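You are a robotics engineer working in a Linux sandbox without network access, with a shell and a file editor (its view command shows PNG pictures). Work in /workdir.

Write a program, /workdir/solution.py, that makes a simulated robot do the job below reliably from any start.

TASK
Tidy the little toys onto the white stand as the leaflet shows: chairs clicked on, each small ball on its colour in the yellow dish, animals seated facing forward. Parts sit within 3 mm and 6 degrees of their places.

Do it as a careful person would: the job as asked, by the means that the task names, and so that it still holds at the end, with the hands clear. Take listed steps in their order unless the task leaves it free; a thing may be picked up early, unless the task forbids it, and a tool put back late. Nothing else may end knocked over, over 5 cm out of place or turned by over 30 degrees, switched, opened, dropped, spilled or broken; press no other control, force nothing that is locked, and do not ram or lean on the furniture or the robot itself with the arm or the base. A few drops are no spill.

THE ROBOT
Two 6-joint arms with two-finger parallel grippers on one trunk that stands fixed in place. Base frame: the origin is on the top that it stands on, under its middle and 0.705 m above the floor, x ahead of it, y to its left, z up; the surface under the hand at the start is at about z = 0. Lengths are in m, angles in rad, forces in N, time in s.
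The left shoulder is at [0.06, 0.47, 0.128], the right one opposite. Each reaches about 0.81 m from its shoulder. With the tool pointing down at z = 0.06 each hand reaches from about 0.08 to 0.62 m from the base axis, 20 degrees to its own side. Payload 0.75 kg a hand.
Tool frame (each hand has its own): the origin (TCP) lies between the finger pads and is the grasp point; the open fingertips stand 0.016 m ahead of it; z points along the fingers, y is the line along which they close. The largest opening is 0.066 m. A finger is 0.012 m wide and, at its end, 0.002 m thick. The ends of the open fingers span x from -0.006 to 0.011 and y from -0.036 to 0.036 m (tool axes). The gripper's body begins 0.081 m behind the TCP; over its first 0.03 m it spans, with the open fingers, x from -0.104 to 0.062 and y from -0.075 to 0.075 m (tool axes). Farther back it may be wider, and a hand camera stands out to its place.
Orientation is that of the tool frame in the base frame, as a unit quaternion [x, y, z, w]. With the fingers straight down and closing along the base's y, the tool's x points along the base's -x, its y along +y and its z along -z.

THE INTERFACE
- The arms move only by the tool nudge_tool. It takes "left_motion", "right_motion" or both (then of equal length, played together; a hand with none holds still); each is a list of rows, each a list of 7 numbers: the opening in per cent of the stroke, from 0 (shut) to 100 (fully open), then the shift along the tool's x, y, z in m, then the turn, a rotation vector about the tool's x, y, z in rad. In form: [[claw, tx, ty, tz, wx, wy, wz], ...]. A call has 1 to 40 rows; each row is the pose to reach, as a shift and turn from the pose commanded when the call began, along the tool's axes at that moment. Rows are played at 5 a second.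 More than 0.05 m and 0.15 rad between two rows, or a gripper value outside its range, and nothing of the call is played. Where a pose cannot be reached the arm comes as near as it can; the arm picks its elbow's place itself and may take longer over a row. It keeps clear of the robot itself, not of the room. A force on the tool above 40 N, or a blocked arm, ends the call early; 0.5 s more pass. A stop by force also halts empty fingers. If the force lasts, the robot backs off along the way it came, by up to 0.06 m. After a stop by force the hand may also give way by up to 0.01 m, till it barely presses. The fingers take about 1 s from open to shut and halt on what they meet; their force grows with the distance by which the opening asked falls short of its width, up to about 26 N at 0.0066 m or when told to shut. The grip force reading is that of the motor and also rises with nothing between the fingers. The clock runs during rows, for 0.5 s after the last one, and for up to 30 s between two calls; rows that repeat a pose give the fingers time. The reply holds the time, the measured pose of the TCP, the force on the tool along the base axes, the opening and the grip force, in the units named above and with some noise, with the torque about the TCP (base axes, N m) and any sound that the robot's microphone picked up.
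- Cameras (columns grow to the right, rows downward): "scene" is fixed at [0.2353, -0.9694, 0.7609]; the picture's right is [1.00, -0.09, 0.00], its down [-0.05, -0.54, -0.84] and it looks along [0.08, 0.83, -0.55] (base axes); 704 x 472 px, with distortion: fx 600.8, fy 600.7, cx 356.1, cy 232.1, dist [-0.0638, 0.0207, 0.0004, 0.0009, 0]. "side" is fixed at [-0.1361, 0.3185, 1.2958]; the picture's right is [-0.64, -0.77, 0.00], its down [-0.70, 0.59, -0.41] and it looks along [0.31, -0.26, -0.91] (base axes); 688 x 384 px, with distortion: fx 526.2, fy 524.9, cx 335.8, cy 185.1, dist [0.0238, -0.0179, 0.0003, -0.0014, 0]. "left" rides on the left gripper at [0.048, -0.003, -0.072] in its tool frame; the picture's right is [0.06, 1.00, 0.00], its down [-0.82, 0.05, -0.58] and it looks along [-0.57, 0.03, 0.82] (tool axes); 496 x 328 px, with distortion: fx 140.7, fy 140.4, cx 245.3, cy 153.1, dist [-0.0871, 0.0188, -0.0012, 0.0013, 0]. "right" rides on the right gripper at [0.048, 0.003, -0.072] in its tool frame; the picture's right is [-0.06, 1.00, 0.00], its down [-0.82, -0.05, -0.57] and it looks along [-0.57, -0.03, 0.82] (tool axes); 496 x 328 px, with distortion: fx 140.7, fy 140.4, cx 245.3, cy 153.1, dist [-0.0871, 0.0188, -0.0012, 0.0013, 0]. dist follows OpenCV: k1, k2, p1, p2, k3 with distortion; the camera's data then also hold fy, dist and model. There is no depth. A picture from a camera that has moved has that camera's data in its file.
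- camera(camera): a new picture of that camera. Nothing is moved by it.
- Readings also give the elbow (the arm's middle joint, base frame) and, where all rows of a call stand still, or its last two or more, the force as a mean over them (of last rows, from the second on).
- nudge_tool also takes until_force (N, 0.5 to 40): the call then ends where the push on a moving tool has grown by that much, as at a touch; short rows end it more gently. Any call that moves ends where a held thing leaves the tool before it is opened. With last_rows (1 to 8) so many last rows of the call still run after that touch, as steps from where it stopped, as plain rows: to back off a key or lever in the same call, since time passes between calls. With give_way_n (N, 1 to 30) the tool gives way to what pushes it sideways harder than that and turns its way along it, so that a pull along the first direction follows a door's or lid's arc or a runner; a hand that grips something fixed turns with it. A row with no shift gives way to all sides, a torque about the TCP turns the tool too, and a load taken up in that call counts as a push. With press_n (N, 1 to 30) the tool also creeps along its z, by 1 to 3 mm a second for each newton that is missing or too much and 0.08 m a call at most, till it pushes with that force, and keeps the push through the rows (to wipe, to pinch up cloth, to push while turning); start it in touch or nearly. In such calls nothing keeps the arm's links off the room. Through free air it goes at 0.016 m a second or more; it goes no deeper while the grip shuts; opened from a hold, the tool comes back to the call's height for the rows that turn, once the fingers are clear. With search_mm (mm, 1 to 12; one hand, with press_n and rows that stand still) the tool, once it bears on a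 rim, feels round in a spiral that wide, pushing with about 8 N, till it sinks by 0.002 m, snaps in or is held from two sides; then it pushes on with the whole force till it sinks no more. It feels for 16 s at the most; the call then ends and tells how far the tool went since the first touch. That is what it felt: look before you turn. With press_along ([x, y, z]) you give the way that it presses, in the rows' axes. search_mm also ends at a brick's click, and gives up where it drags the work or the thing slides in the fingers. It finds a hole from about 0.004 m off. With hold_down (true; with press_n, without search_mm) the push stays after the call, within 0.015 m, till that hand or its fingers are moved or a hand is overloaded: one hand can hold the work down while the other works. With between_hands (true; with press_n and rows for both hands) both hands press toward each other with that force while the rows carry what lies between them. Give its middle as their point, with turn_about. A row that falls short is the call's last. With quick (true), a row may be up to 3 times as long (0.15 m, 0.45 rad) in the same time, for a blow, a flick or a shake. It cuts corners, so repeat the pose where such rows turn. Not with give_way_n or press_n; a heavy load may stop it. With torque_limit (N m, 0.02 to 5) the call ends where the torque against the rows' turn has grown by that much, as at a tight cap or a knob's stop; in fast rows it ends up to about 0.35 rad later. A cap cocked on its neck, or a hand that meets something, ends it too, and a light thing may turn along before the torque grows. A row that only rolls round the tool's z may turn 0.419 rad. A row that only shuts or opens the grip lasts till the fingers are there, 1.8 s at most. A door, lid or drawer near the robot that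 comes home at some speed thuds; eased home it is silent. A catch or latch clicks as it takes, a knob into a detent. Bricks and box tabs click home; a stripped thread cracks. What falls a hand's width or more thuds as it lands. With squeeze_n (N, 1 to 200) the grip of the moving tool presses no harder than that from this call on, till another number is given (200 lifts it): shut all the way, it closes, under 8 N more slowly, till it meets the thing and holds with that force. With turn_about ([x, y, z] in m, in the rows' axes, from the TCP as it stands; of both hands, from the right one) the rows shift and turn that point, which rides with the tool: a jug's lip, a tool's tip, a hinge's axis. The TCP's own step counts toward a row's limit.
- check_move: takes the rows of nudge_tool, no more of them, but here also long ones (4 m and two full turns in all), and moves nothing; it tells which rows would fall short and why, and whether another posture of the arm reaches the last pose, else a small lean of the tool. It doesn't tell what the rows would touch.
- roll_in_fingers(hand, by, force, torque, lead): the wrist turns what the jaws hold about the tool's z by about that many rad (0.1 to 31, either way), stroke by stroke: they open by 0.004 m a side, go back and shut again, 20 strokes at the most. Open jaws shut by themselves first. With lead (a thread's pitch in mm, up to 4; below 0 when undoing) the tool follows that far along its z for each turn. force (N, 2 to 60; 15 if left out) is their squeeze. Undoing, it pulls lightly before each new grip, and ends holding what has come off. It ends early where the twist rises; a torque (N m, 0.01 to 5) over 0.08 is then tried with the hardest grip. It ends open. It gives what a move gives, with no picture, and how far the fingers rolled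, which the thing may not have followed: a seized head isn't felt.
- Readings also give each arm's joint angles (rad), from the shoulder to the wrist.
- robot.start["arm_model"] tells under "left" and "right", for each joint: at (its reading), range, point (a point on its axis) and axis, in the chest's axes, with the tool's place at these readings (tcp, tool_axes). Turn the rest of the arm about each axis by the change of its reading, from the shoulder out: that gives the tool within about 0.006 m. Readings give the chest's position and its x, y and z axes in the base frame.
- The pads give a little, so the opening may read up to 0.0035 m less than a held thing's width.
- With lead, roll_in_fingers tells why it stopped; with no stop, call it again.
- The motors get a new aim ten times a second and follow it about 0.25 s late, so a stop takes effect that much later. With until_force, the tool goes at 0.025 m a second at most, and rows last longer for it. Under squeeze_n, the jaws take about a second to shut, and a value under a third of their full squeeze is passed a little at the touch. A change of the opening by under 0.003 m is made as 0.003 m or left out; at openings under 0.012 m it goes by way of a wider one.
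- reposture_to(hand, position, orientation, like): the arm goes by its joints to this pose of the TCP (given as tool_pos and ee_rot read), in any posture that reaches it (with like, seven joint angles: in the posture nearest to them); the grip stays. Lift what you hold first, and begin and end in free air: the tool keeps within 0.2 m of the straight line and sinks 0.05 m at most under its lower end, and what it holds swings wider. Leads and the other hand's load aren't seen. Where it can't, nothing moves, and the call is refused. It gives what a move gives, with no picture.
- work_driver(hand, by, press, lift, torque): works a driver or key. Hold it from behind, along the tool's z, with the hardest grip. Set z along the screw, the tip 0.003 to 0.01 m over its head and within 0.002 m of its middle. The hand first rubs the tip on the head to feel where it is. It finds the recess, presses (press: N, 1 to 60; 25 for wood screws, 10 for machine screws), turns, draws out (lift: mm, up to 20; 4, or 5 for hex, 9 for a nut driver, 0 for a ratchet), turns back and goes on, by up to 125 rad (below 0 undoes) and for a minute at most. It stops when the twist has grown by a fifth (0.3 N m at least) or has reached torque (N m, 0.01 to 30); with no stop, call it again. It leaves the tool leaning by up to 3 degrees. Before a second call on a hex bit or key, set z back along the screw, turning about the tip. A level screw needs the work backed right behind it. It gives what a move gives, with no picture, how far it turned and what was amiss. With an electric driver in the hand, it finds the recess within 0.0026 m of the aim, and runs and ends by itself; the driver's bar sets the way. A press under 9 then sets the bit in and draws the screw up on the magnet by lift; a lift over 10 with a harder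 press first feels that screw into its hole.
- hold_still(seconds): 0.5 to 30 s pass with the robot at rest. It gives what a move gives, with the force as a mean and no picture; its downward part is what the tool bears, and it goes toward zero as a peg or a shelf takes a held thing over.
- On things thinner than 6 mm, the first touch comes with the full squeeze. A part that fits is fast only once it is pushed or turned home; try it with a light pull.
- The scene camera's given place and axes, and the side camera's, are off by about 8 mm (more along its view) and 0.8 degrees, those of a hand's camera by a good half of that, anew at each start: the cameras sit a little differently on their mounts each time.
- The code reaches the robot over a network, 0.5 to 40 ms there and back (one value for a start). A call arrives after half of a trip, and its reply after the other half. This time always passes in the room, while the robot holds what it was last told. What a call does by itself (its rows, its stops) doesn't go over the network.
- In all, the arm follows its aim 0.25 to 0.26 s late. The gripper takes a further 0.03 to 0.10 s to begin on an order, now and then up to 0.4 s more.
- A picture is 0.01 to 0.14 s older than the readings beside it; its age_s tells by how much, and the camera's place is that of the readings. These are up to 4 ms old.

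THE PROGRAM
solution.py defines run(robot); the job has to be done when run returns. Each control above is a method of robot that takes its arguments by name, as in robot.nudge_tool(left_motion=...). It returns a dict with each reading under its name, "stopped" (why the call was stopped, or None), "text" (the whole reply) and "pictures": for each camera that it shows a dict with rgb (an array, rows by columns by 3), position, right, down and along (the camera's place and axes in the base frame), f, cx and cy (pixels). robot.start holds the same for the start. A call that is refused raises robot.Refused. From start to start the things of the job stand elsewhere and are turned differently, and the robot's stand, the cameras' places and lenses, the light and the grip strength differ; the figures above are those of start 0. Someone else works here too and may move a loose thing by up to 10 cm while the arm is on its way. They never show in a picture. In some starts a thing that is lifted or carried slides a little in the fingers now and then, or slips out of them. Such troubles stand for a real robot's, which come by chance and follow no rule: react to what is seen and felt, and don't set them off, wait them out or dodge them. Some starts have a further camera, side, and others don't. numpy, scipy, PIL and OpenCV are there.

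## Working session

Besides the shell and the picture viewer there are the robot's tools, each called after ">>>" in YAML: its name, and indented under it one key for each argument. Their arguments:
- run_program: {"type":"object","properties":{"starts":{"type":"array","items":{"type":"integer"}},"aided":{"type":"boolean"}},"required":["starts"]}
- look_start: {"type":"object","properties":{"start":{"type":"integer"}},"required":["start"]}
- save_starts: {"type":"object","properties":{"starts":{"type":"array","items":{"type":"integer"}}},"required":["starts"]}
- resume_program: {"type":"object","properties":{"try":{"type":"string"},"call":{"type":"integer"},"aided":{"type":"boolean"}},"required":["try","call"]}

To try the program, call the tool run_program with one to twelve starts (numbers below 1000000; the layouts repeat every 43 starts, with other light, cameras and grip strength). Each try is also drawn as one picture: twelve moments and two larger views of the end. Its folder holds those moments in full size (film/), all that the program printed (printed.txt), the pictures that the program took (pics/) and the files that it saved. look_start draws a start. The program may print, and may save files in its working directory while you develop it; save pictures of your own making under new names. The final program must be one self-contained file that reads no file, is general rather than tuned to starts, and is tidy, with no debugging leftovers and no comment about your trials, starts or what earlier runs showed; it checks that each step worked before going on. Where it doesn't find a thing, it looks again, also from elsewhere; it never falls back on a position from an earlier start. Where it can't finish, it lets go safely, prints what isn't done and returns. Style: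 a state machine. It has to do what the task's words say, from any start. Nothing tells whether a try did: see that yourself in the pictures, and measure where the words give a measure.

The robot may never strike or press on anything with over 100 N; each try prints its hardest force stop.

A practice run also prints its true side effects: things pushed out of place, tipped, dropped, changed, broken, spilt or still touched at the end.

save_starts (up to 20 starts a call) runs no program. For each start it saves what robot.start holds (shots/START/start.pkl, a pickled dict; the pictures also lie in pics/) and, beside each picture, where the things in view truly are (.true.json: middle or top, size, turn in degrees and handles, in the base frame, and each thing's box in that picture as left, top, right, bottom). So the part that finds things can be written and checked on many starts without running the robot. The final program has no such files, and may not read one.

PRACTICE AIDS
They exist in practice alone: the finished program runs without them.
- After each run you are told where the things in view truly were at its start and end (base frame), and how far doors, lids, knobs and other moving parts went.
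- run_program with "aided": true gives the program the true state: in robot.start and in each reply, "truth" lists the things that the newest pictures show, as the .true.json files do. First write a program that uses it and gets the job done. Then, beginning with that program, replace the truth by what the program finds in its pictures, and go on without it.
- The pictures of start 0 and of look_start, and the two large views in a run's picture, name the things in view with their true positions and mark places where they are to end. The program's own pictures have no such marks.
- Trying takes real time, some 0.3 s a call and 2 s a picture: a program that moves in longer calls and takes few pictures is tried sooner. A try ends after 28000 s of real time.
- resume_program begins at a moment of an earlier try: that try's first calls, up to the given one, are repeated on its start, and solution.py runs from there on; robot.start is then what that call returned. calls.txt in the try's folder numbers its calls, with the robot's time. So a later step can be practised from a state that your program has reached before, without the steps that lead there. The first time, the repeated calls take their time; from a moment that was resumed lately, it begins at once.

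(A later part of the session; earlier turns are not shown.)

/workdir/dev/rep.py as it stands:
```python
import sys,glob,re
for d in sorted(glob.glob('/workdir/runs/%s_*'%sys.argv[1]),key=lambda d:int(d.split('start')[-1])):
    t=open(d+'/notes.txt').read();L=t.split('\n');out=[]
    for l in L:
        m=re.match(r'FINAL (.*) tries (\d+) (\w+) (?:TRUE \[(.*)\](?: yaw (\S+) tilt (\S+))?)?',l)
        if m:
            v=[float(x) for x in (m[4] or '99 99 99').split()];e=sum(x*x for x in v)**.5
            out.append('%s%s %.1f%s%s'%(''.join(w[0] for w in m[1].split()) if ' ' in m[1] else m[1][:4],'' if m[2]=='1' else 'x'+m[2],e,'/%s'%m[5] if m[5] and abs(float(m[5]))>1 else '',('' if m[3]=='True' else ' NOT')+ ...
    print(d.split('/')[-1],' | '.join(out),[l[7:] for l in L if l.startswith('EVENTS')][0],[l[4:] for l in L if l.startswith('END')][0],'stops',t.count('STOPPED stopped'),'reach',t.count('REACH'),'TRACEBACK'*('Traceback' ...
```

>>> run_program:
  starts: [1,2,3,4,5,7,11,15,23,27,30,39]
  aided: true

```text
start 1: the program ran to its end; ended at 739 s after 322 calls; force stops 0; side effects: none; picture: runs/019_start1/film.png
truly, at the start (base frame, m): white toy stand middle [0.363, 0.085, 0.022], turned 86.0 degrees; little yellow dish middle [0.28, 0.375, 0.017], turned -65.0 degrees; small pink spiky ball middle [0.213, -0.179, 0.029], turned -73.0 degrees; small blue spiky ball middle [0.329, -0.016, 0.024], turned 167.0 degrees; small green spiky ball middle [0.35, -0.142, 0.03], turned -90.0 degrees; little brown bear middle [0.484, -0.21, 0.042], turned -147.0 degrees; little white rabbit middle [0.465, -0.129, 0.052], turned -4.0 degrees; little red chair middle [0.324, 0.245, 0.028], turned -78.0 degrees; little blue chair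 middle [0.236, 0.245, 0.028], turned -110.0 degrees; tray of little toys middle [0.35, -0.172, 0.007], turned -90.0 degrees; green stacking ring middle [0.365, -0.315, 0.009], turned -90.0 degrees; yellow stacking ring middle [0.5, -0.325, 0.061], turned -90.0 degrees; orange stacking ring middle [0.5, -0.325, 0.043], turned -90.0 degrees; blue stacking ring middle [0.285, -0.37, 0.009], turned -90.0 degrees; red stacking ring middle [0.5, -0.325, 0.025], turned -90.0 degrees; ring stacker middle [0.5, -0.325, 0.072], turned -90.0 degrees
truly, at the end (base frame, m): white toy stand middle [0.363, 0.085, 0.022], turned 86.0 degrees; little yellow dish middle [0.401, 0.083, 0.039], turned 87.0 degrees; small pink spiky ball middle [0.418, 0.05, 0.056], turned 99.0 degrees; small blue spiky ball middle [0.421, 0.114, 0.056], turned 137.0 degrees; small green spiky ball middle [0.364, 0.085, 0.056], turned -41.0 degrees; little brown bear middle [0.299, 0.048, 0.086], turned 86.0 degrees; little white rabbit middle [0.304, 0.132, 0.097], turned 86.0 degrees; little red chair middle [0.295, 0.048, 0.05], turned 87.0 degrees; little blue chair middle [0.3, 0.131, 0.05], turned 87.0 degrees; blue cylinder block middle [0.308, -0.493, 0.019], turned -73.0 degrees; blue stacking ring middle [0.285, -0.37, 0.009], turned -90.0 degrees; red cube block middle [0.33, -0.44, 0.016], turned -90.0 degrees; tray of little chairs middle [0.28, 0.325, 0.007], turned -90.0 degrees; yellow triangle block middle [0.335, -0.543, 0.019], turned -56.0 degrees; green stacking ring middle [0.365, -0.315, 0.009], turned -90.0 degrees; green hexagon block middle [0.308, -0.599, 0.019], turned -39.0 degrees
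truly, parts that move: shape sorter lid turns from 0 (shut) to 115 (open) degrees: -0 at the start, -0 to -0 on the way, -0 at the end
All toys are in place.

start 2: the program ran to its end; ended at 722 s after 342 calls; force stops 0; side effects: none; picture: runs/019_start2/film.png
truly, at the start (base frame, m): white toy stand middle [0.283, 0.077, 0.022], turned -98.0 degrees; little yellow dish middle [0.28, 0.375, 0.017], turned -65.0 degrees; small pink spiky ball middle [0.223, -0.019, 0.024], turned 108.0 degrees; small blue spiky ball middle [0.258, -0.21, 0.029], turned -128.0 degrees; small green spiky ball middle [0.345, -0.13, 0.03], turned -90.0 degrees; little brown bear middle [0.46, -0.204, 0.042], turned 4.0 degrees; little white rabbit middle [0.46, -0.128, 0.052], turned -102.0 degrees; little red chair middle [0.324, 0.245, 0.028], turned -78.0 degrees; little blue chair middle [0.236, 0.245, 0.028], turned -110.0 degrees; tray of little toys middle [0.345, -0.16, 0.007], turned -90.0 degrees; tray of little chairs middle [0.28, 0.325, 0.007], turned -90.0 degrees; green stacking ring middle [0.365, -0.315, 0.009], turned -90.0 degrees; yellow stacking ring middle [0.5, -0.325, 0.061], turned -90.0 degrees; orange stacking ring middle [0.5, -0.325, 0.043], turned -90.0 degrees; blue stacking ring middle [0.285, -0.37, 0.009], turned -90.0 degrees; teal fish ball middle [0.478, 0.384, 0.052], turned -90.0 degrees
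truly, at the end (base frame, m): white toy stand middle [0.283, 0.078, 0.022], turned -97.0 degrees; little yellow dish middle [0.246, 0.082, 0.039], turned -98.0 degrees; small pink spiky ball middle [0.232, 0.116, 0.056], turned 130.0 degrees; small blue spiky ball middle [0.223, 0.053, 0.056], turned 114.0 degrees; small green spiky ball middle [0.282, 0.077, 0.056], turned -19.0 degrees; little brown bear middle [0.35, 0.111, 0.086], turned -97.0 degrees; little white rabbit middle [0.339, 0.027, 0.097], turned -96.0 degrees; little red chair middle [0.354, 0.111, 0.05], turned -97.0 degrees; little blue chair middle [0.343, 0.027, 0.05], turned -97.0 degrees; blue stacking ring middle [0.285, -0.37, 0.009], turned -90.0 degrees; blue cylinder block middle [0.308, -0.493, 0.019], turned -73.0 degrees; red cube block middle [0.33, -0.44, 0.016], turned -90.0 degrees; tray of little chairs middle [0.28, 0.325, 0.007], turned -90.0 degrees; yellow triangle block middle [0.335, -0.543, 0.019], turned -56.0 degrees; green stacking ring middle [0.365, -0.315, 0.009], turned -90.0 degrees; shape sorter lid middle [0.463, -0.515, 0.089], turned to -0.0 degrees (shut 0.0, open 115.0)
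truly, parts that move: shape sorter lid turns from 0 (shut) to 115 (open) degrees: -0 at the start, -0 to -0 on the way, -0 at the end; left birch drawer slides from 0 (shut) to 304 (open) mm: 0 at the start, 0 to 0 on the way, 0 at the end
All toys are in place.

start 3: the program ran to its end; ended at 1044 s after 470 calls; force stops 0; side effects: none; picture: runs/019_start3/film.png
truly, at the start (base frame, m): white toy stand middle [0.345, 0.122, 0.022], turned 89.0 degrees; little yellow dish middle [0.267, 0.409, 0.017], turned -66.0 degrees; small pink spiky ball middle [0.241, -0.164, 0.029], turned 162.0 degrees; small blue spiky ball middle [0.463, -0.132, 0.029], turned -164.0 degrees; small green spiky ball middle [0.306, -0.087, 0.029], turned -82.0 degrees; little brown bear middle [0.197, -0.013, 0.037], turned -127.0 degrees; little white rabbit middle [0.493, 0.023, 0.047], turned -86.0 degrees; little red chair middle [0.26, 0.265, 0.028], turned 105.0 degrees; little blue chair middle [0.166, 0.176, 0.023], turned -6.0 degrees; tray of little toys middle [0.35, -0.122, 0.007], turned -90.0 degrees; green stacking ring middle [0.365, -0.265, 0.009], turned -90.0 degrees; yellow stacking ring middle [0.5, -0.275, 0.061], turned -90.0 degrees; orange stacking ring middle [0.5, -0.275, 0.043], turned -90.0 degrees; red stacking ring middle [0.5, -0.275, 0.025], turned -90.0 degrees; tray of little chairs middle [0.266, 0.359, 0.007], turned -91.0 degrees; blue stacking ring middle [0.285, -0.32, 0.009], turned -90.0 degrees
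truly, at the end (base frame, m): white toy stand middle [0.344, 0.122, 0.022], turned 89.0 degrees; little yellow dish middle [0.382, 0.121, 0.039], turned 88.0 degrees; small pink spiky ball middle [0.4, 0.089, 0.056], turned 15.0 degrees; small blue spiky ball middle [0.402, 0.153, 0.056], turned -18.0 degrees; small green spiky ball middle [0.345, 0.122, 0.056], turned 166.0 degrees; little brown bear middle [0.281, 0.083, 0.086], turned 89.0 degrees; little white rabbit middle [0.283, 0.166, 0.097], turned 90.0 degrees; little red chair middle [0.277, 0.082, 0.05], turned 89.0 degrees; little blue chair middle [0.279, 0.166, 0.05], turned 88.0 degrees; blue cylinder block middle [0.308, -0.443, 0.019], turned -73.0 degrees; tray of little chairs middle [0.266, 0.359, 0.007], turned -91.0 degrees; red cube block middle [0.33, -0.39, 0.016], turned -90.0 degrees; yellow triangle block middle [0.335, -0.493, 0.019], turned -56.0 degrees; blue stacking ring middle [0.285, -0.32, 0.009], turned -90.0 degrees; green hexagon block middle [0.308, -0.549, 0.019], turned -39.0 degrees; shape sorter lid middle [0.463, -0.465, 0.089], turned to -0.0 degrees (shut 0.0, open 115.0)
truly, parts that move: shape sorter lid turns from 0 (shut) to 115 (open) degrees: -0 at the start, -0 to -0 on the way, -0 at the end; left birch drawer slides from 0 (shut) to 304 (open) mm: 0 at the start, 0 to 0 on the way, 0 at the end; top grey drawer slides from 0 (shut) to 296 (open) mm: 0 at the start, 0 to 0 on the way, 0 at the end
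All toys are in place.

start 4: the program ran to its end; ended at 630 s after 290 calls; force stops 0; side effects: none; picture: runs/019_start4/film.png
truly, at the start (base frame, m): white toy stand middle [0.287, 0.064, 0.022], turned -100.0 degrees; little yellow dish middle [0.289, 0.373, 0.017], turned -70.0 degrees; small pink spiky ball middle [0.402, -0.134, 0.029], turned -169.0 degrees; small blue spiky ball middle [0.206, -0.195, 0.029], turned -93.0 degrees; small green spiky ball middle [0.332, -0.127, 0.03], turned -83.0 degrees; little brown bear middle [0.415, -0.176, 0.042], turned -54.0 degrees; little white rabbit middle [0.204, -0.076, 0.047], turned -115.0 degrees; little red chair middle [0.322, 0.24, 0.028], turned -83.0 degrees; little blue chair middle [0.235, 0.248, 0.028], turned -115.0 degrees; tray of little toys middle [0.335, -0.157, 0.007], turned -83.0 degrees; green stacking ring middle [0.365, -0.315, 0.009], turned -90.0 degrees; tray of little chairs middle [0.285, 0.324, 0.007], turned -95.0 degrees; yellow stacking ring middle [0.5, -0.325, 0.061], turned -90.0 degrees; orange stacking ring middle [0.5, -0.325, 0.043], turned -90.0 degrees; red stacking ring middle [0.5, -0.325, 0.025], turned -90.0 degrees; blue stacking ring middle [0.285, -0.37, 0.009], turned -90.0 degrees
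truly, at the end (base frame, m): white toy stand middle [0.291, 0.059, 0.022], turned -102.0 degrees; little yellow dish middle [0.254, 0.066, 0.039], turned -102.0 degrees; small pink spiky ball middle [0.243, 0.101, 0.056], turned -6.0 degrees; small blue spiky ball middle [0.229, 0.039, 0.056], turned -154.0 degrees; small green spiky ball middle [0.29, 0.058, 0.056], turned -76.0 degrees; little brown bear middle [0.36, 0.087, 0.086], turned -102.0 degrees; little white rabbit middle [0.341, 0.006, 0.097], turned -102.0 degrees; little red chair middle [0.364, 0.086, 0.05], turned -103.0 degrees; little blue chair middle [0.347, 0.004, 0.05], turned -101.0 degrees; blue stacking ring middle [0.285, -0.37, 0.009], turned -90.0 degrees; blue cylinder block middle [0.308, -0.493, 0.019], turned -73.0 degrees; red cube block middle [0.33, -0.44, 0.016], turned -90.0 degrees; tray of little chairs middle [0.285, 0.324, 0.007], turned -95.0 degrees; yellow triangle block middle [0.335, -0.543, 0.019], turned -56.0 degrees; green stacking ring middle [0.365, -0.315, 0.009], turned -90.0 degrees; green hexagon block middle [0.308, -0.599, 0.019], turned -39.0 degrees
truly, parts that move: shape sorter lid turns from 0 (shut) to 115 (open) degrees: -0 at the start, -0 to -0 on the way, -0 at the end; top grey drawer slides from 0 (shut) to 296 (open) mm: 0 at the start, 0 to 0 on the way, 0 at the end
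All toys are in place.

start 5: the program crashed; ended at 555 s after 221 calls; force stops 0; side effects: none; picture: runs/019_start5/film.png
truly, at the start (base frame, m): white toy stand middle [0.325, 0.075, 0.022], turned 87.0 degrees; little yellow dish middle [0.293, 0.369, 0.017], turned -68.0 degrees; small pink spiky ball middle [0.288, -0.07, 0.024], turned 137.0 degrees; small blue spiky ball middle [0.488, 0.062, 0.024], turned 173.0 degrees; small green spiky ball middle [0.343, -0.21, 0.029], turned -29.0 degrees; little brown bear middle [0.462, -0.059, 0.037], turned -42.0 degrees; little white rabbit middle [0.449, -0.187, 0.052], turned -168.0 degrees; little red chair middle [0.33, 0.236, 0.028], turned -81.0 degrees; little blue chair middle [0.242, 0.241, 0.028], turned -113.0 degrees; tray of little toys middle [0.35, -0.172, 0.007], turned -90.0 degrees; green stacking ring middle [0.365, -0.315, 0.009], turned -90.0 degrees; yellow stacking ring middle [0.5, -0.325, 0.061], turned -90.0 degrees; blue stacking ring middle [0.285, -0.37, 0.009], turned -90.0 degrees; orange stacking ring middle [0.5, -0.325, 0.043], turned -90.0 degrees; red stacking ring middle [0.5, -0.325, 0.025], turned -90.0 degrees; tray of little chairs middle [0.291, 0.319, 0.007], turned -93.0 degrees
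truly, at the end (base frame, m): white toy stand middle [0.325, 0.076, 0.022], turned 87.0 degrees; little yellow dish middle [0.293, 0.369, 0.017], turned -68.0 degrees; small pink spiky ball middle [0.288, -0.07, 0.024], turned 137.0 degrees; small blue spiky ball middle [0.488, 0.062, 0.024], turned 173.0 degrees; small green spiky ball middle [0.343, -0.21, 0.029], turned -29.0 degrees; little brown bear middle [0.462, -0.059, 0.037], turned -42.0 degrees; little white rabbit middle [0.449, -0.187, 0.052], turned -168.0 degrees; little red chair middle [0.626, 0.25, 0.023], turned -15.0 degrees; little blue chair middle [0.261, 0.122, 0.05], turned 88.0 degrees; green and orange spiky ball middle [0.579, 0.369, 0.059], turned 11.0 degrees; grey plush raccoon middle [0.725, 0.33, 0.09]; teal fish ball middle [0.478, 0.384, 0.052], turned -90.0 degrees; blue stacking ring middle [0.285, -0.37, 0.009], turned -90.0 degrees; blue cylinder block middle [0.308, -0.493, 0.019], turned -73.0 degrees; red cube block middle [0.33, -0.44, 0.016], turned -90.0 degrees; clear scalloped dish middle [0.531, 0.408, 0.015], turned -90.0 degrees
truly, parts that move: shape sorter lid turns from 0 (shut) to 115 (open) degrees: -0 at the start, -0 to -0 on the way, -0 at the end; top grey drawer slides from 0 (shut) to 296 (open) mm: 0 at the start, 0 to 0 on the way, 0 at the end
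Traceback (most recent call last):
  File "solution.py", line 1684, in run
    _J['state']='';j=Job(robot);_J['job']=j;j.run()
                                            ~~~~~^^
  File "solution.py", line 1203, in run
    state = state()
  File "solution.py", line 1640, in g
    r=f(s)
  File "solution.py", line 1402, in find
    views, part.frame = self.look_around(place), None
                        ~~~~~~~~~~~~~~~~^^^^^^^
  File "solution.py", line 1281, in look_around
    views.append(self.look_at(point, ranges, (0, 18, 35), views))
                 ~~~~~~~~~~~~^^^^^^^^^^^^^^^^^^^^^^^^^^^^^^^^^^^
  File "solution.py", line 1272, in look_at
    self.travel(frames[free][cost[free].argmin()])
    ~~~~~~~~~~~^^^^^^^^^^^^^^^^^^^^^^^^^^^^^^^^^^^
  File "solution.py", line 1679, in _t
    _tr(s,goal)
    ~~~^^^^^^^^
  File "solution.py", line 1242, in travel
    hand.follow(hand.paced(route(hand, goal, self.terrain(), hand.balls()), 0.03 if hand.load is None else 0.015))
    ~~~~~~~~~~~^^^^^^^^^^^^^^^^^^^^^^^^^^^^^^^^^^^^^^^^^^^^^^^^^^^^^^^^^^^^^^^^^^^^^^^^^^^^^^^^^^^^^^^^^^^^^^^^^^^
  File "solution.py", line 853, in follow
    self.send(commands + [commands[-1]] * 2 + [path[-1] + self.bias])
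    ~~~~~~~~~^^^^^^^^^^^^^^^^^^^^^^^^^^^^^^^^^^^^^^^^^^^^^^^^^^^^^^^^
  File "solution.py", line 840, in send
    self.read(self.robot.nudge_tool(**{self.side + "_motion": rows}))
              ~~~~~~~~~~~~~~~~~~~~~^^^^^^^^^^^^^^^^^^^^^^^^^^^^^^^^^
  File "solution.py", line 1618, in f
    s.log.append((n,k,r));s.seen(r)
                          ~~~~~~^^^
  File "solution.py", line 1611, in seen
    if o and j and (norm(np.subtract(o['centre'],x['centre']))>.0025) and not any(h.load is not None and _N[h.load.name]==x['name'] for h in j.hands) and not(j.part and _N[j.part.name]==x['name'] and _J['state'] in('release',)):_note('   MOVED',len(s.log),x['name'],o['centre'],x['centre'],x['yaw'],x['tilt'])
                                                                                                                                                                                                                                                                                                  ~^^^^^^^
KeyError: 'yaw'

start 7: the program ran to its end; ended at 795 s after 366 calls; force stops 0; side effects: none; picture: runs/019_start7/film.png
truly, at the start (base frame, m): white toy stand middle [0.33, 0.045, 0.022], turned -90.0 degrees; little yellow dish middle [0.291, 0.363, 0.017], turned -63.0 degrees; small pink spiky ball middle [0.228, -0.117, 0.032], turned -143.0 degrees; small blue spiky ball middle [0.22, -0.221, 0.029], turned -52.0 degrees; small green spiky ball middle [0.407, -0.149, 0.029], turned 92.0 degrees; little brown bear middle [0.451, -0.155, 0.042], turned 155.0 degrees; little white rabbit middle [0.487, -0.046, 0.047], turned 49.0 degrees; little red chair middle [0.34, 0.235, 0.028], turned -76.0 degrees; little blue chair middle [0.173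, 0.161, 0.023], turned 48.0 degrees; tray of little toys middle [0.35, -0.172, 0.007], turned -90.0 degrees; green stacking ring middle [0.365, -0.315, 0.009], turned -90.0 degrees; yellow stacking ring middle [0.5, -0.325, 0.061], turned -90.0 degrees; blue stacking ring middle [0.285, -0.37, 0.009], turned -90.0 degrees; orange stacking ring middle [0.5, -0.325, 0.043], turned -90.0 degrees; red stacking ring middle [0.5, -0.325, 0.025], turned -90.0 degrees; tray of little chairs middle [0.293, 0.313, 0.007], turned -88.0 degrees
truly, at the end (base frame, m): white toy stand middle [0.332, 0.045, 0.022], turned -91.0 degrees; little yellow dish middle [0.294, 0.045, 0.039], turned -91.0 degrees; small pink spiky ball middle [0.276, 0.077, 0.056], turned 125.0 degrees; small blue spiky ball middle [0.275, 0.013, 0.056], turned -31.0 degrees; small green spiky ball middle [0.331, 0.045, 0.056], turned 102.0 degrees; little brown bear middle [0.394, 0.086, 0.086], turned -90.0 degrees; little white rabbit middle [0.394, 0.003, 0.097], turned -90.0 degrees; little red chair middle [0.398, 0.086, 0.05], turned -91.0 degrees; little blue chair middle [0.398, 0.002, 0.05], turned -91.0 degrees; blue stacking ring middle [0.285, -0.37, 0.009], turned -90.0 degrees; blue cylinder block middle [0.308, -0.493, 0.019], turned -73.0 degrees; red cube block middle [0.33, -0.44, 0.016], turned -90.0 degrees; yellow triangle block middle [0.335, -0.543, 0.019], turned -56.0 degrees; tray of little chairs middle [0.293, 0.313, 0.007], turned -88.0 degrees; green stacking ring middle [0.365, -0.315, 0.009], turned -90.0 degrees; shape sorter lid middle [0.463, -0.515, 0.089], turned to -0.0 degrees (shut 0.0, open 115.0)
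truly, parts that move: shape sorter lid turns from 0 (shut) to 115 (open) degrees: -0 at the start, -0 to -0 on the way, -0 at the end; top grey drawer slides from 0 (shut) to 296 (open) mm: 0 at the start, 0 to 0 on the way, 0 at the end
All toys are in place.

start 11: the program ran to its end; ended at 741 s after 343 calls; force stops 0; side effects: none; picture: runs/019_start11/film.png
truly, at the start (base frame, m): white toy stand middle [0.375, 0.059, 0.022], turned -95.0 degrees; little yellow dish middle [0.28, 0.375, 0.017], turned -65.0 degrees; small pink spiky ball middle [0.213, -0.204, 0.029], turned 51.0 degrees; small blue spiky ball middle [0.45, -0.129, 0.029], turned -51.0 degrees; small green spiky ball middle [0.35, -0.142, 0.03], turned -90.0 degrees; little brown bear middle [0.405, -0.203, 0.042], turned -75.0 degrees; little white rabbit middle [0.212, -0.041, 0.047], turned 166.0 degrees; little red chair middle [0.209, 0.146, 0.023], turned 165.0 degrees; little blue chair middle [0.236, 0.245, 0.028], turned -110.0 degrees; tray of little toys middle [0.35, -0.172, 0.007], turned -90.0 degrees; green stacking ring middle [0.365, -0.315, 0.009], turned -90.0 degrees; yellow stacking ring middle [0.5, -0.325, 0.061], turned -90.0 degrees; orange stacking ring middle [0.5, -0.325, 0.043], turned -90.0 degrees; blue stacking ring middle [0.285, -0.37, 0.009], turned -90.0 degrees; red stacking ring middle [0.5, -0.325, 0.025], turned -90.0 degrees; toy corner leaflet middle [0.624, -0.03, 0.133], turned -90.0 degrees
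truly, at the end (base frame, m): white toy stand middle [0.375, 0.059, 0.022], turned -95.0 degrees; little yellow dish middle [0.338, 0.062, 0.039], turned -95.0 degrees; small pink spiky ball middle [0.322, 0.095, 0.056], turned -147.0 degrees; small blue spiky ball middle [0.317, 0.032, 0.056], turned -71.0 degrees; small green spiky ball middle [0.375, 0.058, 0.056], turned 129.0 degrees; little brown bear middle [0.441, 0.095, 0.086], turned -95.0 degrees; little white rabbit middle [0.435, 0.012, 0.097], turned -95.0 degrees; little red chair middle [0.445, 0.095, 0.05], turned -95.0 degrees; little blue chair middle [0.437, 0.011, 0.05], turned -95.0 degrees; blue cylinder block middle [0.308, -0.493, 0.019], turned -73.0 degrees; blue stacking ring middle [0.285, -0.37, 0.009], turned -90.0 degrees; red cube block middle [0.33, -0.44, 0.016], turned -90.0 degrees; tray of little chairs middle [0.28, 0.325, 0.007], turned -90.0 degrees; yellow triangle block middle [0.335, -0.543, 0.019], turned -56.0 degrees; green hexagon block middle [0.308, -0.599, 0.019], turned -39.0 degrees; shape sorter lid middle [0.463, -0.515, 0.089], turned to -0.0 degrees (shut 0.0, open 115.0)
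truly, parts that move: shape sorter lid turns from 0 (shut) to 115 (open) degrees: -0 at the start, -0 to -0 on the way, -0 at the end; left birch drawer slides from 0 (shut) to 304 (open) mm: 0 at the start, 0 to 0 on the way, 0 at the end; top grey drawer slides from 0 (shut) to 296 (open) mm: 0 at the start, 0 to 0 on the way, 0 at the end
All toys are in place.

start 15: the program ran to its end; ended at 946 s after 379 calls; force stops 0; side effects: none; picture: runs/019_start15/film.png
truly, at the start (base frame, m): white toy stand middle [0.356, 0.147, 0.022], turned -124.0 degrees; little yellow dish middle [0.28, 0.475, 0.017], turned -65.0 degrees; small pink spiky ball middle [0.289, -0.041, 0.029], turned 81.0 degrees; small blue spiky ball middle [0.222, -0.12, 0.029], turned 43.0 degrees; small green spiky ball middle [0.335, -0.041, 0.03], turned -90.0 degrees; little brown bear middle [0.417, -0.117, 0.042], turned 118.0 degrees; little white rabbit middle [0.451, -0.04, 0.052], turned -102.0 degrees; little red chair middle [0.324, 0.345, 0.028], turned -78.0 degrees; little blue chair middle [0.236, 0.345, 0.028], turned -110.0 degrees; tray of little toys middle [0.335, -0.071, 0.007], turned -90.0 degrees; green stacking ring middle [0.365, -0.215, 0.009], turned -90.0 degrees; yellow stacking ring middle [0.5, -0.225, 0.061], turned -90.0 degrees; orange stacking ring middle [0.5, -0.225, 0.043], turned -90.0 degrees; red stacking ring middle [0.5, -0.225, 0.025], turned -90.0 degrees; ring stacker middle [0.5, -0.225, 0.072], turned -90.0 degrees; blue stacking ring middle [0.285, -0.27, 0.009], turned -90.0 degrees
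truly, at the end (base frame, m): white toy stand middle [0.357, 0.147, 0.022], turned -124.0 degrees; little yellow dish middle [0.326, 0.168, 0.039], turned -124.0 degrees; small pink spiky ball middle [0.328, 0.205, 0.056], turned -180.0 degrees; small blue spiky ball middle [0.292, 0.152, 0.056], turned -35.0 degrees; small green spiky ball middle [0.356, 0.148, 0.056], turned 82.0 degrees; little brown bear middle [0.431, 0.147, 0.086], turned -124.0 degrees; little white rabbit middle [0.384, 0.078, 0.097], turned -125.0 degrees; little red chair middle [0.435, 0.144, 0.05], turned -125.0 degrees; little blue chair middle [0.387, 0.075, 0.05], turned -124.0 degrees; blue cylinder block middle [0.308, -0.393, 0.019], turned -73.0 degrees; tray of little chairs middle [0.28, 0.425, 0.007], turned -90.0 degrees; yellow triangle block middle [0.335, -0.443, 0.019], turned -56.0 degrees; green hexagon block middle [0.308, -0.499, 0.019], turned -39.0 degrees; red cube block middle [0.33, -0.34, 0.016], turned -90.0 degrees; shape sorter lid middle [0.463, -0.415, 0.089], turned to -0.0 degrees (shut 0.0, open 115.0); blue stacking ring middle [0.285, -0.27, 0.009], turned -90.0 degrees
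truly, parts that move: shape sorter lid turns from 0 (shut) to 115 (open) degrees: -0 at the start, -0 to -0 on the way, -0 at the end; top grey drawer slides from 0 (shut) to 296 (open) mm: 0 at the start, 0 to 0 on the way, 0 at the end
All toys are in place.

start 23: the program ran to its end; ended at 672 s after 305 calls; force stops 0; side effects: none; picture: runs/019_start23/film.png
truly, at the start (base frame, m): white toy stand middle [0.351, 0.086, 0.022], turned -89.0 degrees; little yellow dish middle [0.28, 0.375, 0.017], turned -65.0 degrees; small pink spiky ball middle [0.187, 0.036, 0.024], turned 61.0 degrees; small blue spiky ball middle [0.259, -0.182, 0.029], turned -77.0 degrees; small green spiky ball middle [0.327, -0.131, 0.029], turned 143.0 degrees; little brown bear middle [0.484, -0.154, 0.042], turned -24.0 degrees; little white rabbit middle [0.42, -0.088, 0.052], turned -164.0 degrees; little red chair middle [0.284, 0.228, 0.028], turned 66.0 degrees; little blue chair middle [0.168, 0.125, 0.023], turned 144.0 degrees; tray of little toys middle [0.346, -0.132, 0.007], turned -83.0 degrees; green stacking ring middle [0.365, -0.315, 0.009], turned -90.0 degrees; yellow stacking ring middle [0.5, -0.325, 0.061], turned -90.0 degrees; orange stacking ring middle [0.5, -0.325, 0.043], turned -90.0 degrees; tray of little chairs middle [0.28, 0.325, 0.007], turned -90.0 degrees; toy corner leaflet middle [0.635, -0.045, 0.133], turned -90.0 degrees; red stacking ring middle [0.5, -0.325, 0.025], turned -90.0 degrees
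truly, at the end (base frame, m): white toy stand middle [0.35, 0.087, 0.022], turned -89.0 degrees; little yellow dish middle [0.313, 0.086, 0.039], turned -89.0 degrees; small pink spiky ball middle [0.293, 0.117, 0.056], turned -167.0 degrees; small blue spiky ball middle [0.295, 0.053, 0.056], turned -154.0 degrees; small green spiky ball middle [0.35, 0.086, 0.056], turned -145.0 degrees; little brown bear middle [0.412, 0.13, 0.086], turned -89.0 degrees; little white rabbit middle [0.414, 0.046, 0.097], turned -89.0 degrees; little red chair middle [0.415, 0.13, 0.05], turned -87.0 degrees; little blue chair middle [0.417, 0.046, 0.05], turned -89.0 degrees; blue stacking ring middle [0.285, -0.37, 0.009], turned -90.0 degrees; blue cylinder block middle [0.308, -0.493, 0.019], turned -73.0 degrees; red cube block middle [0.33, -0.44, 0.016], turned -90.0 degrees; tray of little chairs middle [0.28, 0.325, 0.007], turned -90.0 degrees; yellow triangle block middle [0.335, -0.543, 0.019], turned -56.0 degrees; green stacking ring middle [0.365, -0.315, 0.009], turned -90.0 degrees; shape sorter lid middle [0.463, -0.515, 0.089], turned to -0.0 degrees (shut 0.0, open 115.0)
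truly, parts that move: shape sorter lid turns from 0 (shut) to 115 (open) degrees: -0 at the start, -0 to -0 on the way, -0 at the end; top grey drawer slides from 0 (shut) to 296 (open) mm: 0 at the start, 0 to 0 on the way, 0 at the end
All toys are in place.

start 27: the program ran to its end; ended at 881 s after 426 calls; force stops 0; side effects: none; picture: runs/019_start27/film.png
truly, at the start (base frame, m): white toy stand middle [0.318, 0.064, 0.022], turned -87.0 degrees; little yellow dish middle [0.276, 0.372, 0.017], turned -62.0 degrees; small pink spiky ball middle [0.406, -0.127, 0.029], turned 173.0 degrees; small blue spiky ball middle [0.241, -0.044, 0.024], turned -94.0 degrees; small green spiky ball middle [0.303, -0.169, 0.029], turned 174.0 degrees; little brown bear middle [0.461, -0.208, 0.042], turned 94.0 degrees; little white rabbit middle [0.487, 0.023, 0.047], turned -165.0 degrees; little red chair middle [0.327, 0.244, 0.028], turned -75.0 degrees; little blue chair middle [0.239, 0.24, 0.028], turned -107.0 degrees; tray of little toys middle [0.331, -0.162, 0.007], turned -91.0 degrees; tray of little chairs middle [0.279, 0.322, 0.007], turned -87.0 degrees; green stacking ring middle [0.365, -0.315, 0.009], turned -90.0 degrees; yellow stacking ring middle [0.5, -0.325, 0.061], turned -90.0 degrees; orange stacking ring middle [0.5, -0.325, 0.043], turned -90.0 degrees; red stacking ring middle [0.5, -0.325, 0.025], turned -90.0 degrees; blue stacking ring middle [0.285, -0.37, 0.009], turned -90.0 degrees
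truly, at the end (base frame, m): white toy stand middle [0.318, 0.064, 0.022], turned -87.0 degrees; little yellow dish middle [0.281, 0.062, 0.039], turned -86.0 degrees; small pink spiky ball middle [0.26, 0.093, 0.056], turned -52.0 degrees; small blue spiky ball middle [0.264, 0.029, 0.056], turned -109.0 degrees; small green spiky ball middle [0.318, 0.065, 0.056], turned -152.0 degrees; little brown bear middle [0.377, 0.11, 0.086], turned -87.0 degrees; little white rabbit middle [0.383, 0.026, 0.097], turned -86.0 degrees; little red chair middle [0.382, 0.11, 0.05], turned -85.0 degrees; little blue chair middle [0.387, 0.026, 0.05], turned -86.0 degrees; blue stacking ring middle [0.285, -0.37, 0.009], turned -90.0 degrees; blue cylinder block middle [0.308, -0.493, 0.019], turned -73.0 degrees; red cube block middle [0.33, -0.44, 0.016], turned -90.0 degrees; tray of little chairs middle [0.279, 0.322, 0.007], turned -87.0 degrees; yellow triangle block middle [0.335, -0.543, 0.019], turned -56.0 degrees; green stacking ring middle [0.365, -0.315, 0.009], turned -90.0 degrees; shape sorter lid middle [0.463, -0.515, 0.089], turned to -0.0 degrees (shut 0.0, open 115.0)
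truly, parts that move: shape sorter lid turns from 0 (shut) to 115 (open) degrees: -0 at the start, -0 to -0 on the way, -0 at the end
All toys are in place.

start 30: the program ran to its end; ended at 711 s after 344 calls; force stops 0; side effects: none; picture: runs/019_start30/film.png
truly, at the start (base frame, m): white toy stand middle [0.302, 0.053, 0.022], turned -95.0 degrees; little yellow dish middle [0.245, 0.351, 0.017], turned -71.0 degrees; small pink spiky ball middle [0.069, -0.194, 0.024], turned 95.0 degrees; small blue spiky ball middle [0.29, -0.202, 0.03], turned -90.0 degrees; small green spiky ball middle [0.315, -0.124, 0.029], turned 77.0 degrees; little brown bear middle [0.458, -0.211, 0.042], turned -169.0 degrees; little white rabbit middle [0.474, 0.062, 0.047], turned 93.0 degrees; little red chair middle [0.276, 0.217, 0.028], turned -84.0 degrees; little blue chair middle [0.188, 0.226, 0.028], turned -116.0 degrees; tray of little toys middle [0.35, -0.172, 0.007], turned -90.0 degrees; tray of little chairs middle [0.24, 0.301, 0.007], turned -96.0 degrees; green stacking ring middle [0.365, -0.315, 0.009], turned -90.0 degrees; yellow stacking ring middle [0.5, -0.325, 0.061], turned -90.0 degrees; orange stacking ring middle [0.5, -0.325, 0.043], turned -90.0 degrees; teal fish ball middle [0.478, 0.384, 0.052], turned -90.0 degrees; red stacking ring middle [0.5, -0.325, 0.025], turned -90.0 degrees
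truly, at the end (base frame, m): white toy stand middle [0.302, 0.053, 0.022], turned -95.0 degrees; little yellow dish middle [0.264, 0.057, 0.039], turned -94.0 degrees; small pink spiky ball middle [0.248, 0.09, 0.056], turned -66.0 degrees; small blue spiky ball middle [0.243, 0.026, 0.056], turned -45.0 degrees; small green spiky ball middle [0.301, 0.054, 0.056], turned 144.0 degrees; little brown bear middle [0.367, 0.089, 0.086], turned -95.0 degrees; little white rabbit middle [0.36, 0.006, 0.097], turned -95.0 degrees; little red chair middle [0.372, 0.089, 0.05], turned -95.0 degrees; little blue chair middle [0.364, 0.006, 0.05], turned -95.0 degrees; blue cylinder block middle [0.308, -0.493, 0.019], turned -73.0 degrees; blue stacking ring middle [0.285, -0.37, 0.009], turned -90.0 degrees; red cube block middle [0.33, -0.44, 0.016], turned -90.0 degrees; tray of little chairs middle [0.24, 0.301, 0.007], turned -96.0 degrees; yellow triangle block middle [0.335, -0.543, 0.019], turned -56.0 degrees; shape sorter lid middle [0.463, -0.515, 0.089], turned to -0.0 degrees (shut 0.0, open 115.0); green stacking ring middle [0.365, -0.315, 0.009], turned -90.0 degrees
truly, parts that move: shape sorter lid turns from 0 (shut) to 115 (open) degrees: -0 at the start, -0 to -0 on the way, -0 at the end; left birch drawer slides from 0 (shut) to 304 (open) mm: 0 at the start, 0 to 0 on the way, 0 at the end; top grey drawer slides from 0 (shut) to 296 (open) mm: 0 at the start, 0 to 0 on the way, 0 at the end
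All toys are in place.

start 39: the program ran to its end; ended at 712 s after 325 calls; force stops 0; side effects: none; picture: runs/019_start39/film.png
truly, at the start (base frame, m): white toy stand middle [0.333, 0.053, 0.022], turned -90.0 degrees; little yellow dish middle [0.289, 0.369, 0.017], turned -87.0 degrees; small pink spiky ball middle [0.264, -0.107, 0.029], turned 148.0 degrees; small blue spiky ball middle [0.323, -0.21, 0.029], turned 130.0 degrees; small green spiky ball middle [0.348, -0.133, 0.03], turned -93.0 degrees; little brown bear middle [0.465, -0.199, 0.042], turned 107.0 degrees; little white rabbit middle [0.483, 0.114, 0.047], turned -105.0 degrees; little red chair middle [0.348, 0.25, 0.028], turned -73.0 degrees; little blue chair middle [0.26, 0.243, 0.028], turned -105.0 degrees; tray of little chairs middle [0.297, 0.326, 0.007], turned -85.0 degrees; tray of little toys middle [0.347, -0.163, 0.007], turned -93.0 degrees; teal fish ball middle [0.478, 0.384, 0.052], turned -90.0 degrees; green stacking ring middle [0.365, -0.315, 0.009], turned -90.0 degrees; blue stacking ring middle [0.285, -0.37, 0.009], turned -90.0 degrees; green and orange spiky ball middle [0.579, 0.369, 0.059], turned 11.0 degrees; yellow stacking ring middle [0.5, -0.325, 0.061], turned -90.0 degrees
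truly, at the end (base frame, m): white toy stand middle [0.333, 0.052, 0.022], turned -90.0 degrees; little yellow dish middle [0.296, 0.052, 0.039], turned -90.0 degrees; small pink spiky ball middle [0.278, 0.084, 0.056], turned 160.0 degrees; small blue spiky ball middle [0.277, 0.02, 0.056], turned 13.0 degrees; small green spiky ball middle [0.333, 0.052, 0.056], turned 69.0 degrees; little brown bear middle [0.396, 0.094, 0.086], turned -90.0 degrees; little white rabbit middle [0.396, 0.009, 0.097], turned -90.0 degrees; little red chair middle [0.399, 0.095, 0.05], turned -89.0 degrees; little blue chair middle [0.399, 0.011, 0.05], turned -90.0 degrees; blue cylinder block middle [0.308, -0.493, 0.019], turned -73.0 degrees; blue stacking ring middle [0.285, -0.37, 0.009], turned -90.0 degrees; red cube block middle [0.33, -0.44, 0.016], turned -90.0 degrees; tray of little chairs middle [0.297, 0.326, 0.007], turned -85.0 degrees; yellow triangle block middle [0.335, -0.543, 0.019], turned -56.0 degrees; shape sorter lid middle [0.463, -0.515, 0.089], turned to -0.0 degrees (shut 0.0, open 115.0); green hexagon block middle [0.308, -0.599, 0.019], turned -39.0 degrees
truly, parts that move: shape sorter lid turns from 0 (shut) to 115 (open) degrees: -0 at the start, -0 to -0 on the way, -0 at the end
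All toys are in place.
```

```bash
cd /workdir && python dev/rep.py 019; awk '/PLAN red chair/{f=1} f' runs/019_start5/notes.txt | cut -c1-190 | head -70
```

```text
019_start1 bc 0.6 | rc 0.9 | dishx2 0.8 | bb 1.2 | pb 1.3 | gb 0.2 | rabb 0.9 | bear 1.2 ['recover:dish', 'let_go:dish', 'find:dish', 'retry:dish'] real 1017 s, cpu 78 s, clock 738 stops 1 reach 0 
019_start2 bc 1.4 | rc 0.8 | dish 1.0 | bb 0.2 | pb 1.3 | gb 1.1 | rabbx3 1.9 | bear 1.2 ['retry:blue chair'] real 1004 s, cpu 59 s, clock 722 stops 0 reach 0 
019_start3 bc 1.0 | rcx3 0.9 | dishx4 0.5 | bb 1.0 | pb 0.2 | gb 0.2 | rabbx3 1.1 | bearx2 1.9 ['retry:blue chair', 'find:dish', 'recover:dish', 'find:dish', 'find:dish'] real 1461 s, cpu 112 s, clock 1044 stops 0 reach 1 
019_start4 bc 0.5 | rc 0.6 | dish 1.0 | bb 0.4 | pb 1.2 | gb 1.2 | rabb 2.4 | bear 0.8 [] real 878 s, cpu 54 s, clock 630 stops 0 reach 0 
019_start5 bc 0.8 | rcx6 426.8/-102 NOT | dishx0 304.0/-155 NOT | bbx0 117.8 NOT | pbx0 147.5 NOT | gbx0 287.7 NOT | rabbx0 361.6/105 NOT | bearx0 228.6/-129 NOT ['retry:red chair', 'retry:red chair', 'retry:red chair', 'retry:red chair', 'find:red chair', 'find:red chair'] real 1073 s, cpu 58 s, clock 548 stops 0 reach 0 TRACEBACK
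019_start7 bc 0.8 | rc 0.8 | dish 0.8 | bb 0.9 | pb 1.0 | gb 0.2 | rabbx6 1.3 | bear 1.1 [] real 1073 s, cpu 62 s, clock 795 stops 0 reach 0 
019_start11 bc 0.6 | rc 0.7 | dish 1.0 | bb 1.1 | pb 1.0 | gb 1.5 | rabbx2 1.7 | bear 0.7 [] real 1012 s, cpu 58 s, clock 741 stops 0 reach 0 
019_start15 bc 1.3 | rc 1.0 | dishx3 0.7 | bb 0.3 | pb 0.3 | gb 0.5 | rabbx4 1.4 | bear 1.2 ['find:dish', 'find:dish', 'find:rabbit', 'find:rabbit'] real 1279 s, cpu 124 s, clock 946 stops 0 reach 0 
019_start23 bc 0.5 | rc 0.5/2 | dish 1.1 | bb 1.4 | pb 1.1 | gb 1.4 | rabb 1.1 | bearx2 0.6 [] real 919 s, cpu 55 s, clock 672 stops 0 reach 0 
019_start27 bcx2 1.1 | rc 0.8/2 | dish 1.0 | bb 0.7 | pb 0.2 | gb 1.5 | rabbx3 1.1 | bearx2 1.3 ['find:blue chair', 'retry:rabbit', 'retry:rabbit', 'retry:rabbit'] real 1234 s, cpu 76 s, clock 881 stops 0 reach 0 
019_start30 bc 0.7 | rc 0.7 | dish 0.8 | bb 0.2 | pb 0.5 | gb 0.9 | rabbx3 0.6 | bear 0.9 [] real 984 s, cpu 60 s, clock 711 stops 0 reach 0 
019_start39 bc 1.1 | rc 1.1 | dish 1.1 | bb 0.5 | pb 1.5 | gb 1.0 | rabb 1.3 | bearx2 0.9 [] real 955 s, cpu 58 s, clock 712 stops 0 reach 0 
PLAN red chair left call 72 t 198
   grip lean 0 head 170 stopover None
APPROACH red chair left call 72 t 198
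   fit red chair sc 0.87 sup 0.94 n 127 [-1.  -0.2  0.   0.2  0.1  0.2] 
   fit red chair sc 0.85 sup 0.93 n 145 [ 0.   0.2  0.1 -0.1 -0.1 -0.2] 
   fit red chair sc 0.87 sup 0.94 n 184 [-0.2  0.1  0.1  0.1  0.1  0.5] 
   settle True 1 [ 0.3  0.   0.1  0.   0.2 -0.4]
GRASP red chair left call 79 t 207
   gap 54.0
CARRY red chair left call 81 t 213
   fit red chair sc 0.87 sup 0.94 n 184 [-0.1  0.3 -0.1 -0.5  0.   0.1] 
LOWER red chair left call 84 t 225
   fit red chair sc 0.48 sup 0.62 n 96 [ 1.6 -2.2 -2.8 -1.6 -3.5  0.4] EST [-2.7 -1.  43.6 -3.6  0.7  0.5] TRUE [-1.6  0.8 44.6] yaw 0 tilt 1
   settle False 5 [ 1.1  0.4 -0.2 -0.6  0.4 -0.1]
   fit red chair sc 0.53 sup 0.68 n 90 [-1.5 -1.5 -0.2 -4.4  5.3 -4.4] EST [-1.5  0.6 15.8  5.4  5.3 -4.5] TRUE [ 1.5 -1.  16.6] yaw -1 tilt 4
   settle True 4 [ 0.1 -0.2  0.2 -0.4 -0.   0.3]
PRESS red chair left call 96 t 240
   push from [ 0.1 -0.2 17.4 -0.4 -0.   0.3] to [-0.3 -3.1 11.  -1.1 -0.4  0. ] f [ 1.2 -3.3 10.2]
RETRY red chair left call 97 t 242
CARRY red chair left call 98 t 244
   fit red chair sc 0.50 sup 0.64 n 91 [-0.3 -0.4  0.1 -1.2  0.8 -0.2] 
LOWER red chair left call 100 t 247
   fit red chair sc 0.49 sup 0.63 n 93 [ 0.1  0.4  0.   1.4 -0.  -0.4] EST [ 0.3 -0.  50.   0.4 -1.7 -0.3] TRUE [-0.6  0.9 47.6] yaw 4 tilt 8
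   settle True 1 [-0.2 -0.   0.  -0.  -0.3 -0.1]
   fit red chair sc 0.50 sup 0.64 n 96 [-0.2 -0.4 -0.  -1.6  0.3  0.5] EST [-0.4  0.3 16.2 -0.1  1.6  0.4] TRUE [ 1.4  1.  14.6] yaw 4 tilt 6
   settle True 2 [-0.4  0.1  0.   0.6  0.  -0.1]
PRESS red chair left call 106 t 254
   push from [-0.4  0.1 17.2  0.6  0.  -0.1] to [-0.5 -1.1 14.  -1.1 -0.1 -0.2] f [-0.4  1.8 10.3]
RETRY red chair left call 107 t 256
CARRY red chair left call 108 t 258
   fit red chair sc 0.45 sup 0.59 n 89 [ 0.3  0.1  0.   0.2 -0.8  0.4] 
LOWER red chair left call 110 t 261
   fit red chair sc 0.49 sup 0.63 n 95 [-0.4 -0.   0.1  0.7  1.6 -1.8] EST [ 1.3  0.2 48.9  1.7 -0.7 -1.9] TRUE [ 2.4  1.  47.6] yaw 3 tilt 8
   settle False 5 [ 0.3 -1.2 -1.2 -0.   0.2  0.3]
   fit red chair sc 0.54 sup 0.70 n 102 [ 0.2  0.3 -0.  -0.3 -1.4  1.8] EST [-0.9 -0.4 15.  -1.3  0.2  2.1] TRUE [-0.6  0.9 12.6] yaw 5 tilt 7
   settle True 2 [ 0.1 -0.3  0.4 -0.1 -0.1  0. ]
PRESS red chair left call 120 t 273
   push from [ 0.1 -0.3 17.6 -0.1 -0.1  0. ] to [-0.4 -3.2 10.3 -0.8 -0.3 -0.3] f [ 0.4 -4.1  8.5]
RETRY red chair left call 121 t 276
CARRY red chair left call 122 t 278
   fit red chair sc 0.50 sup 0.65 n 95 [ 0.1 -0.1 -0.  -0.3 -0.1 -0.2] 
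LOWER red chair left call 124 t 280
   fit red chair sc 0.46 sup 0.59 n 89 [-0.2  0.   0.1  0.7  1.  -1.1] EST [ 0.5  0.4 51.1  1.1 -0.3 -1. ] TRUE [ 1.4  1.  49.6] yaw 3 tilt 7
   settle False 5 [-0.9 -0.2 -0.4  0.1  0.2  0.3]
   fit red chair sc 0.53 sup 0.67 n 93 [ 0.1  0.2 -0.   0.4 -0.5  0. ] EST [ 0.1  0.9 15.8 -0.3 -0.5  0.3] TRUE [ 0.4  1.9 13.6] yaw 5 tilt 7
   settle True 4 [ 0.3  0.1 -0.2  0.5 -0.8  0.1]
PRESS red chair left call 136 t 295
   push from [ 0.3  0.1 17.   0.5 -0.8  0.1] to [-0.2 -2.8 11.1 -1.2 -0.5 -0.5] f [ 1.5 -7.3 11. ]
RETRY red chair left call 137 t 297
CARRY red chair left call 138 t 299
   fit red chair sc 0.50 sup 0.64 n 89 [ 0.  -0.4 -0.  -1.2 -0.3  0.9] 
   to stopover [145.   0.   0.]
LOWER red chair left call 140 t 304
   fit red chair sc 0.42 sup 0.60 n 63 [  0.3   0.   -1.1   1.6   0.7 -49.4] EST [-41.9 115.3  19.4   1.   -1.4 -76. ] TRUE [-40.6 115.9  18.6] yaw -23 tilt 8
   push from [ 1.2  0.9 11.9  0.  -0.1  0. ] to [-0.  -0.5  2.5 -0.2 -0.  -0.2] f [ 0.8 -4.9  2.6]
RELEASE red chair left call 143 t 310
PLAN red chair left call 146 t 316
   grip lean 0 head -140 stopover None
APPROACH red chair left call 146 t 316
   MOVED 147 little red chair [0.134, 0.0, 0.077] [0.135, -0.001, 0.073] 110.0 0
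   fit red chair sc 0.32 sup 0.42 n 28 [ -2.   -1.9  11.8  -0.1   0.6 163.4] 
   MOVED 149 little red chair [0.135, -0.001, 0.073] [0.135, 0.0, 0.122] 110.0 1
FIND red chair left call 149 t 320
   MOVED 150 little red chair [0.135, 0.0, 0.122] [0.218, 0.418, 0.246] -170.0 2
   MOVED 160 little red chair [0.218, 0.418, 0.245] [0.438, 0.132, 0.234] -171.0 10
   MOVED 162 little red chair [0.438, 0.132, 0.234] [0.29, 0.094, 0.233] -170.0 1
   MOVED 164 little red chair [0.29, 0.094, 0.233] [0.14, 0.097, 0.24] -170.0 1
   MOVED 166 little red chair [0.14, 0.097, 0.24] [0.177, 0.328, 0.236] -170.0 11
   MOVED 168 little red chair [0.177, 0.328, 0.236] [0.29, 0.324, 0.232] -170.0 3
   MOVED 170 little red chair [0.29, 0.324, 0.232] [0.437, 0.328, 0.235] -170.0 2
```

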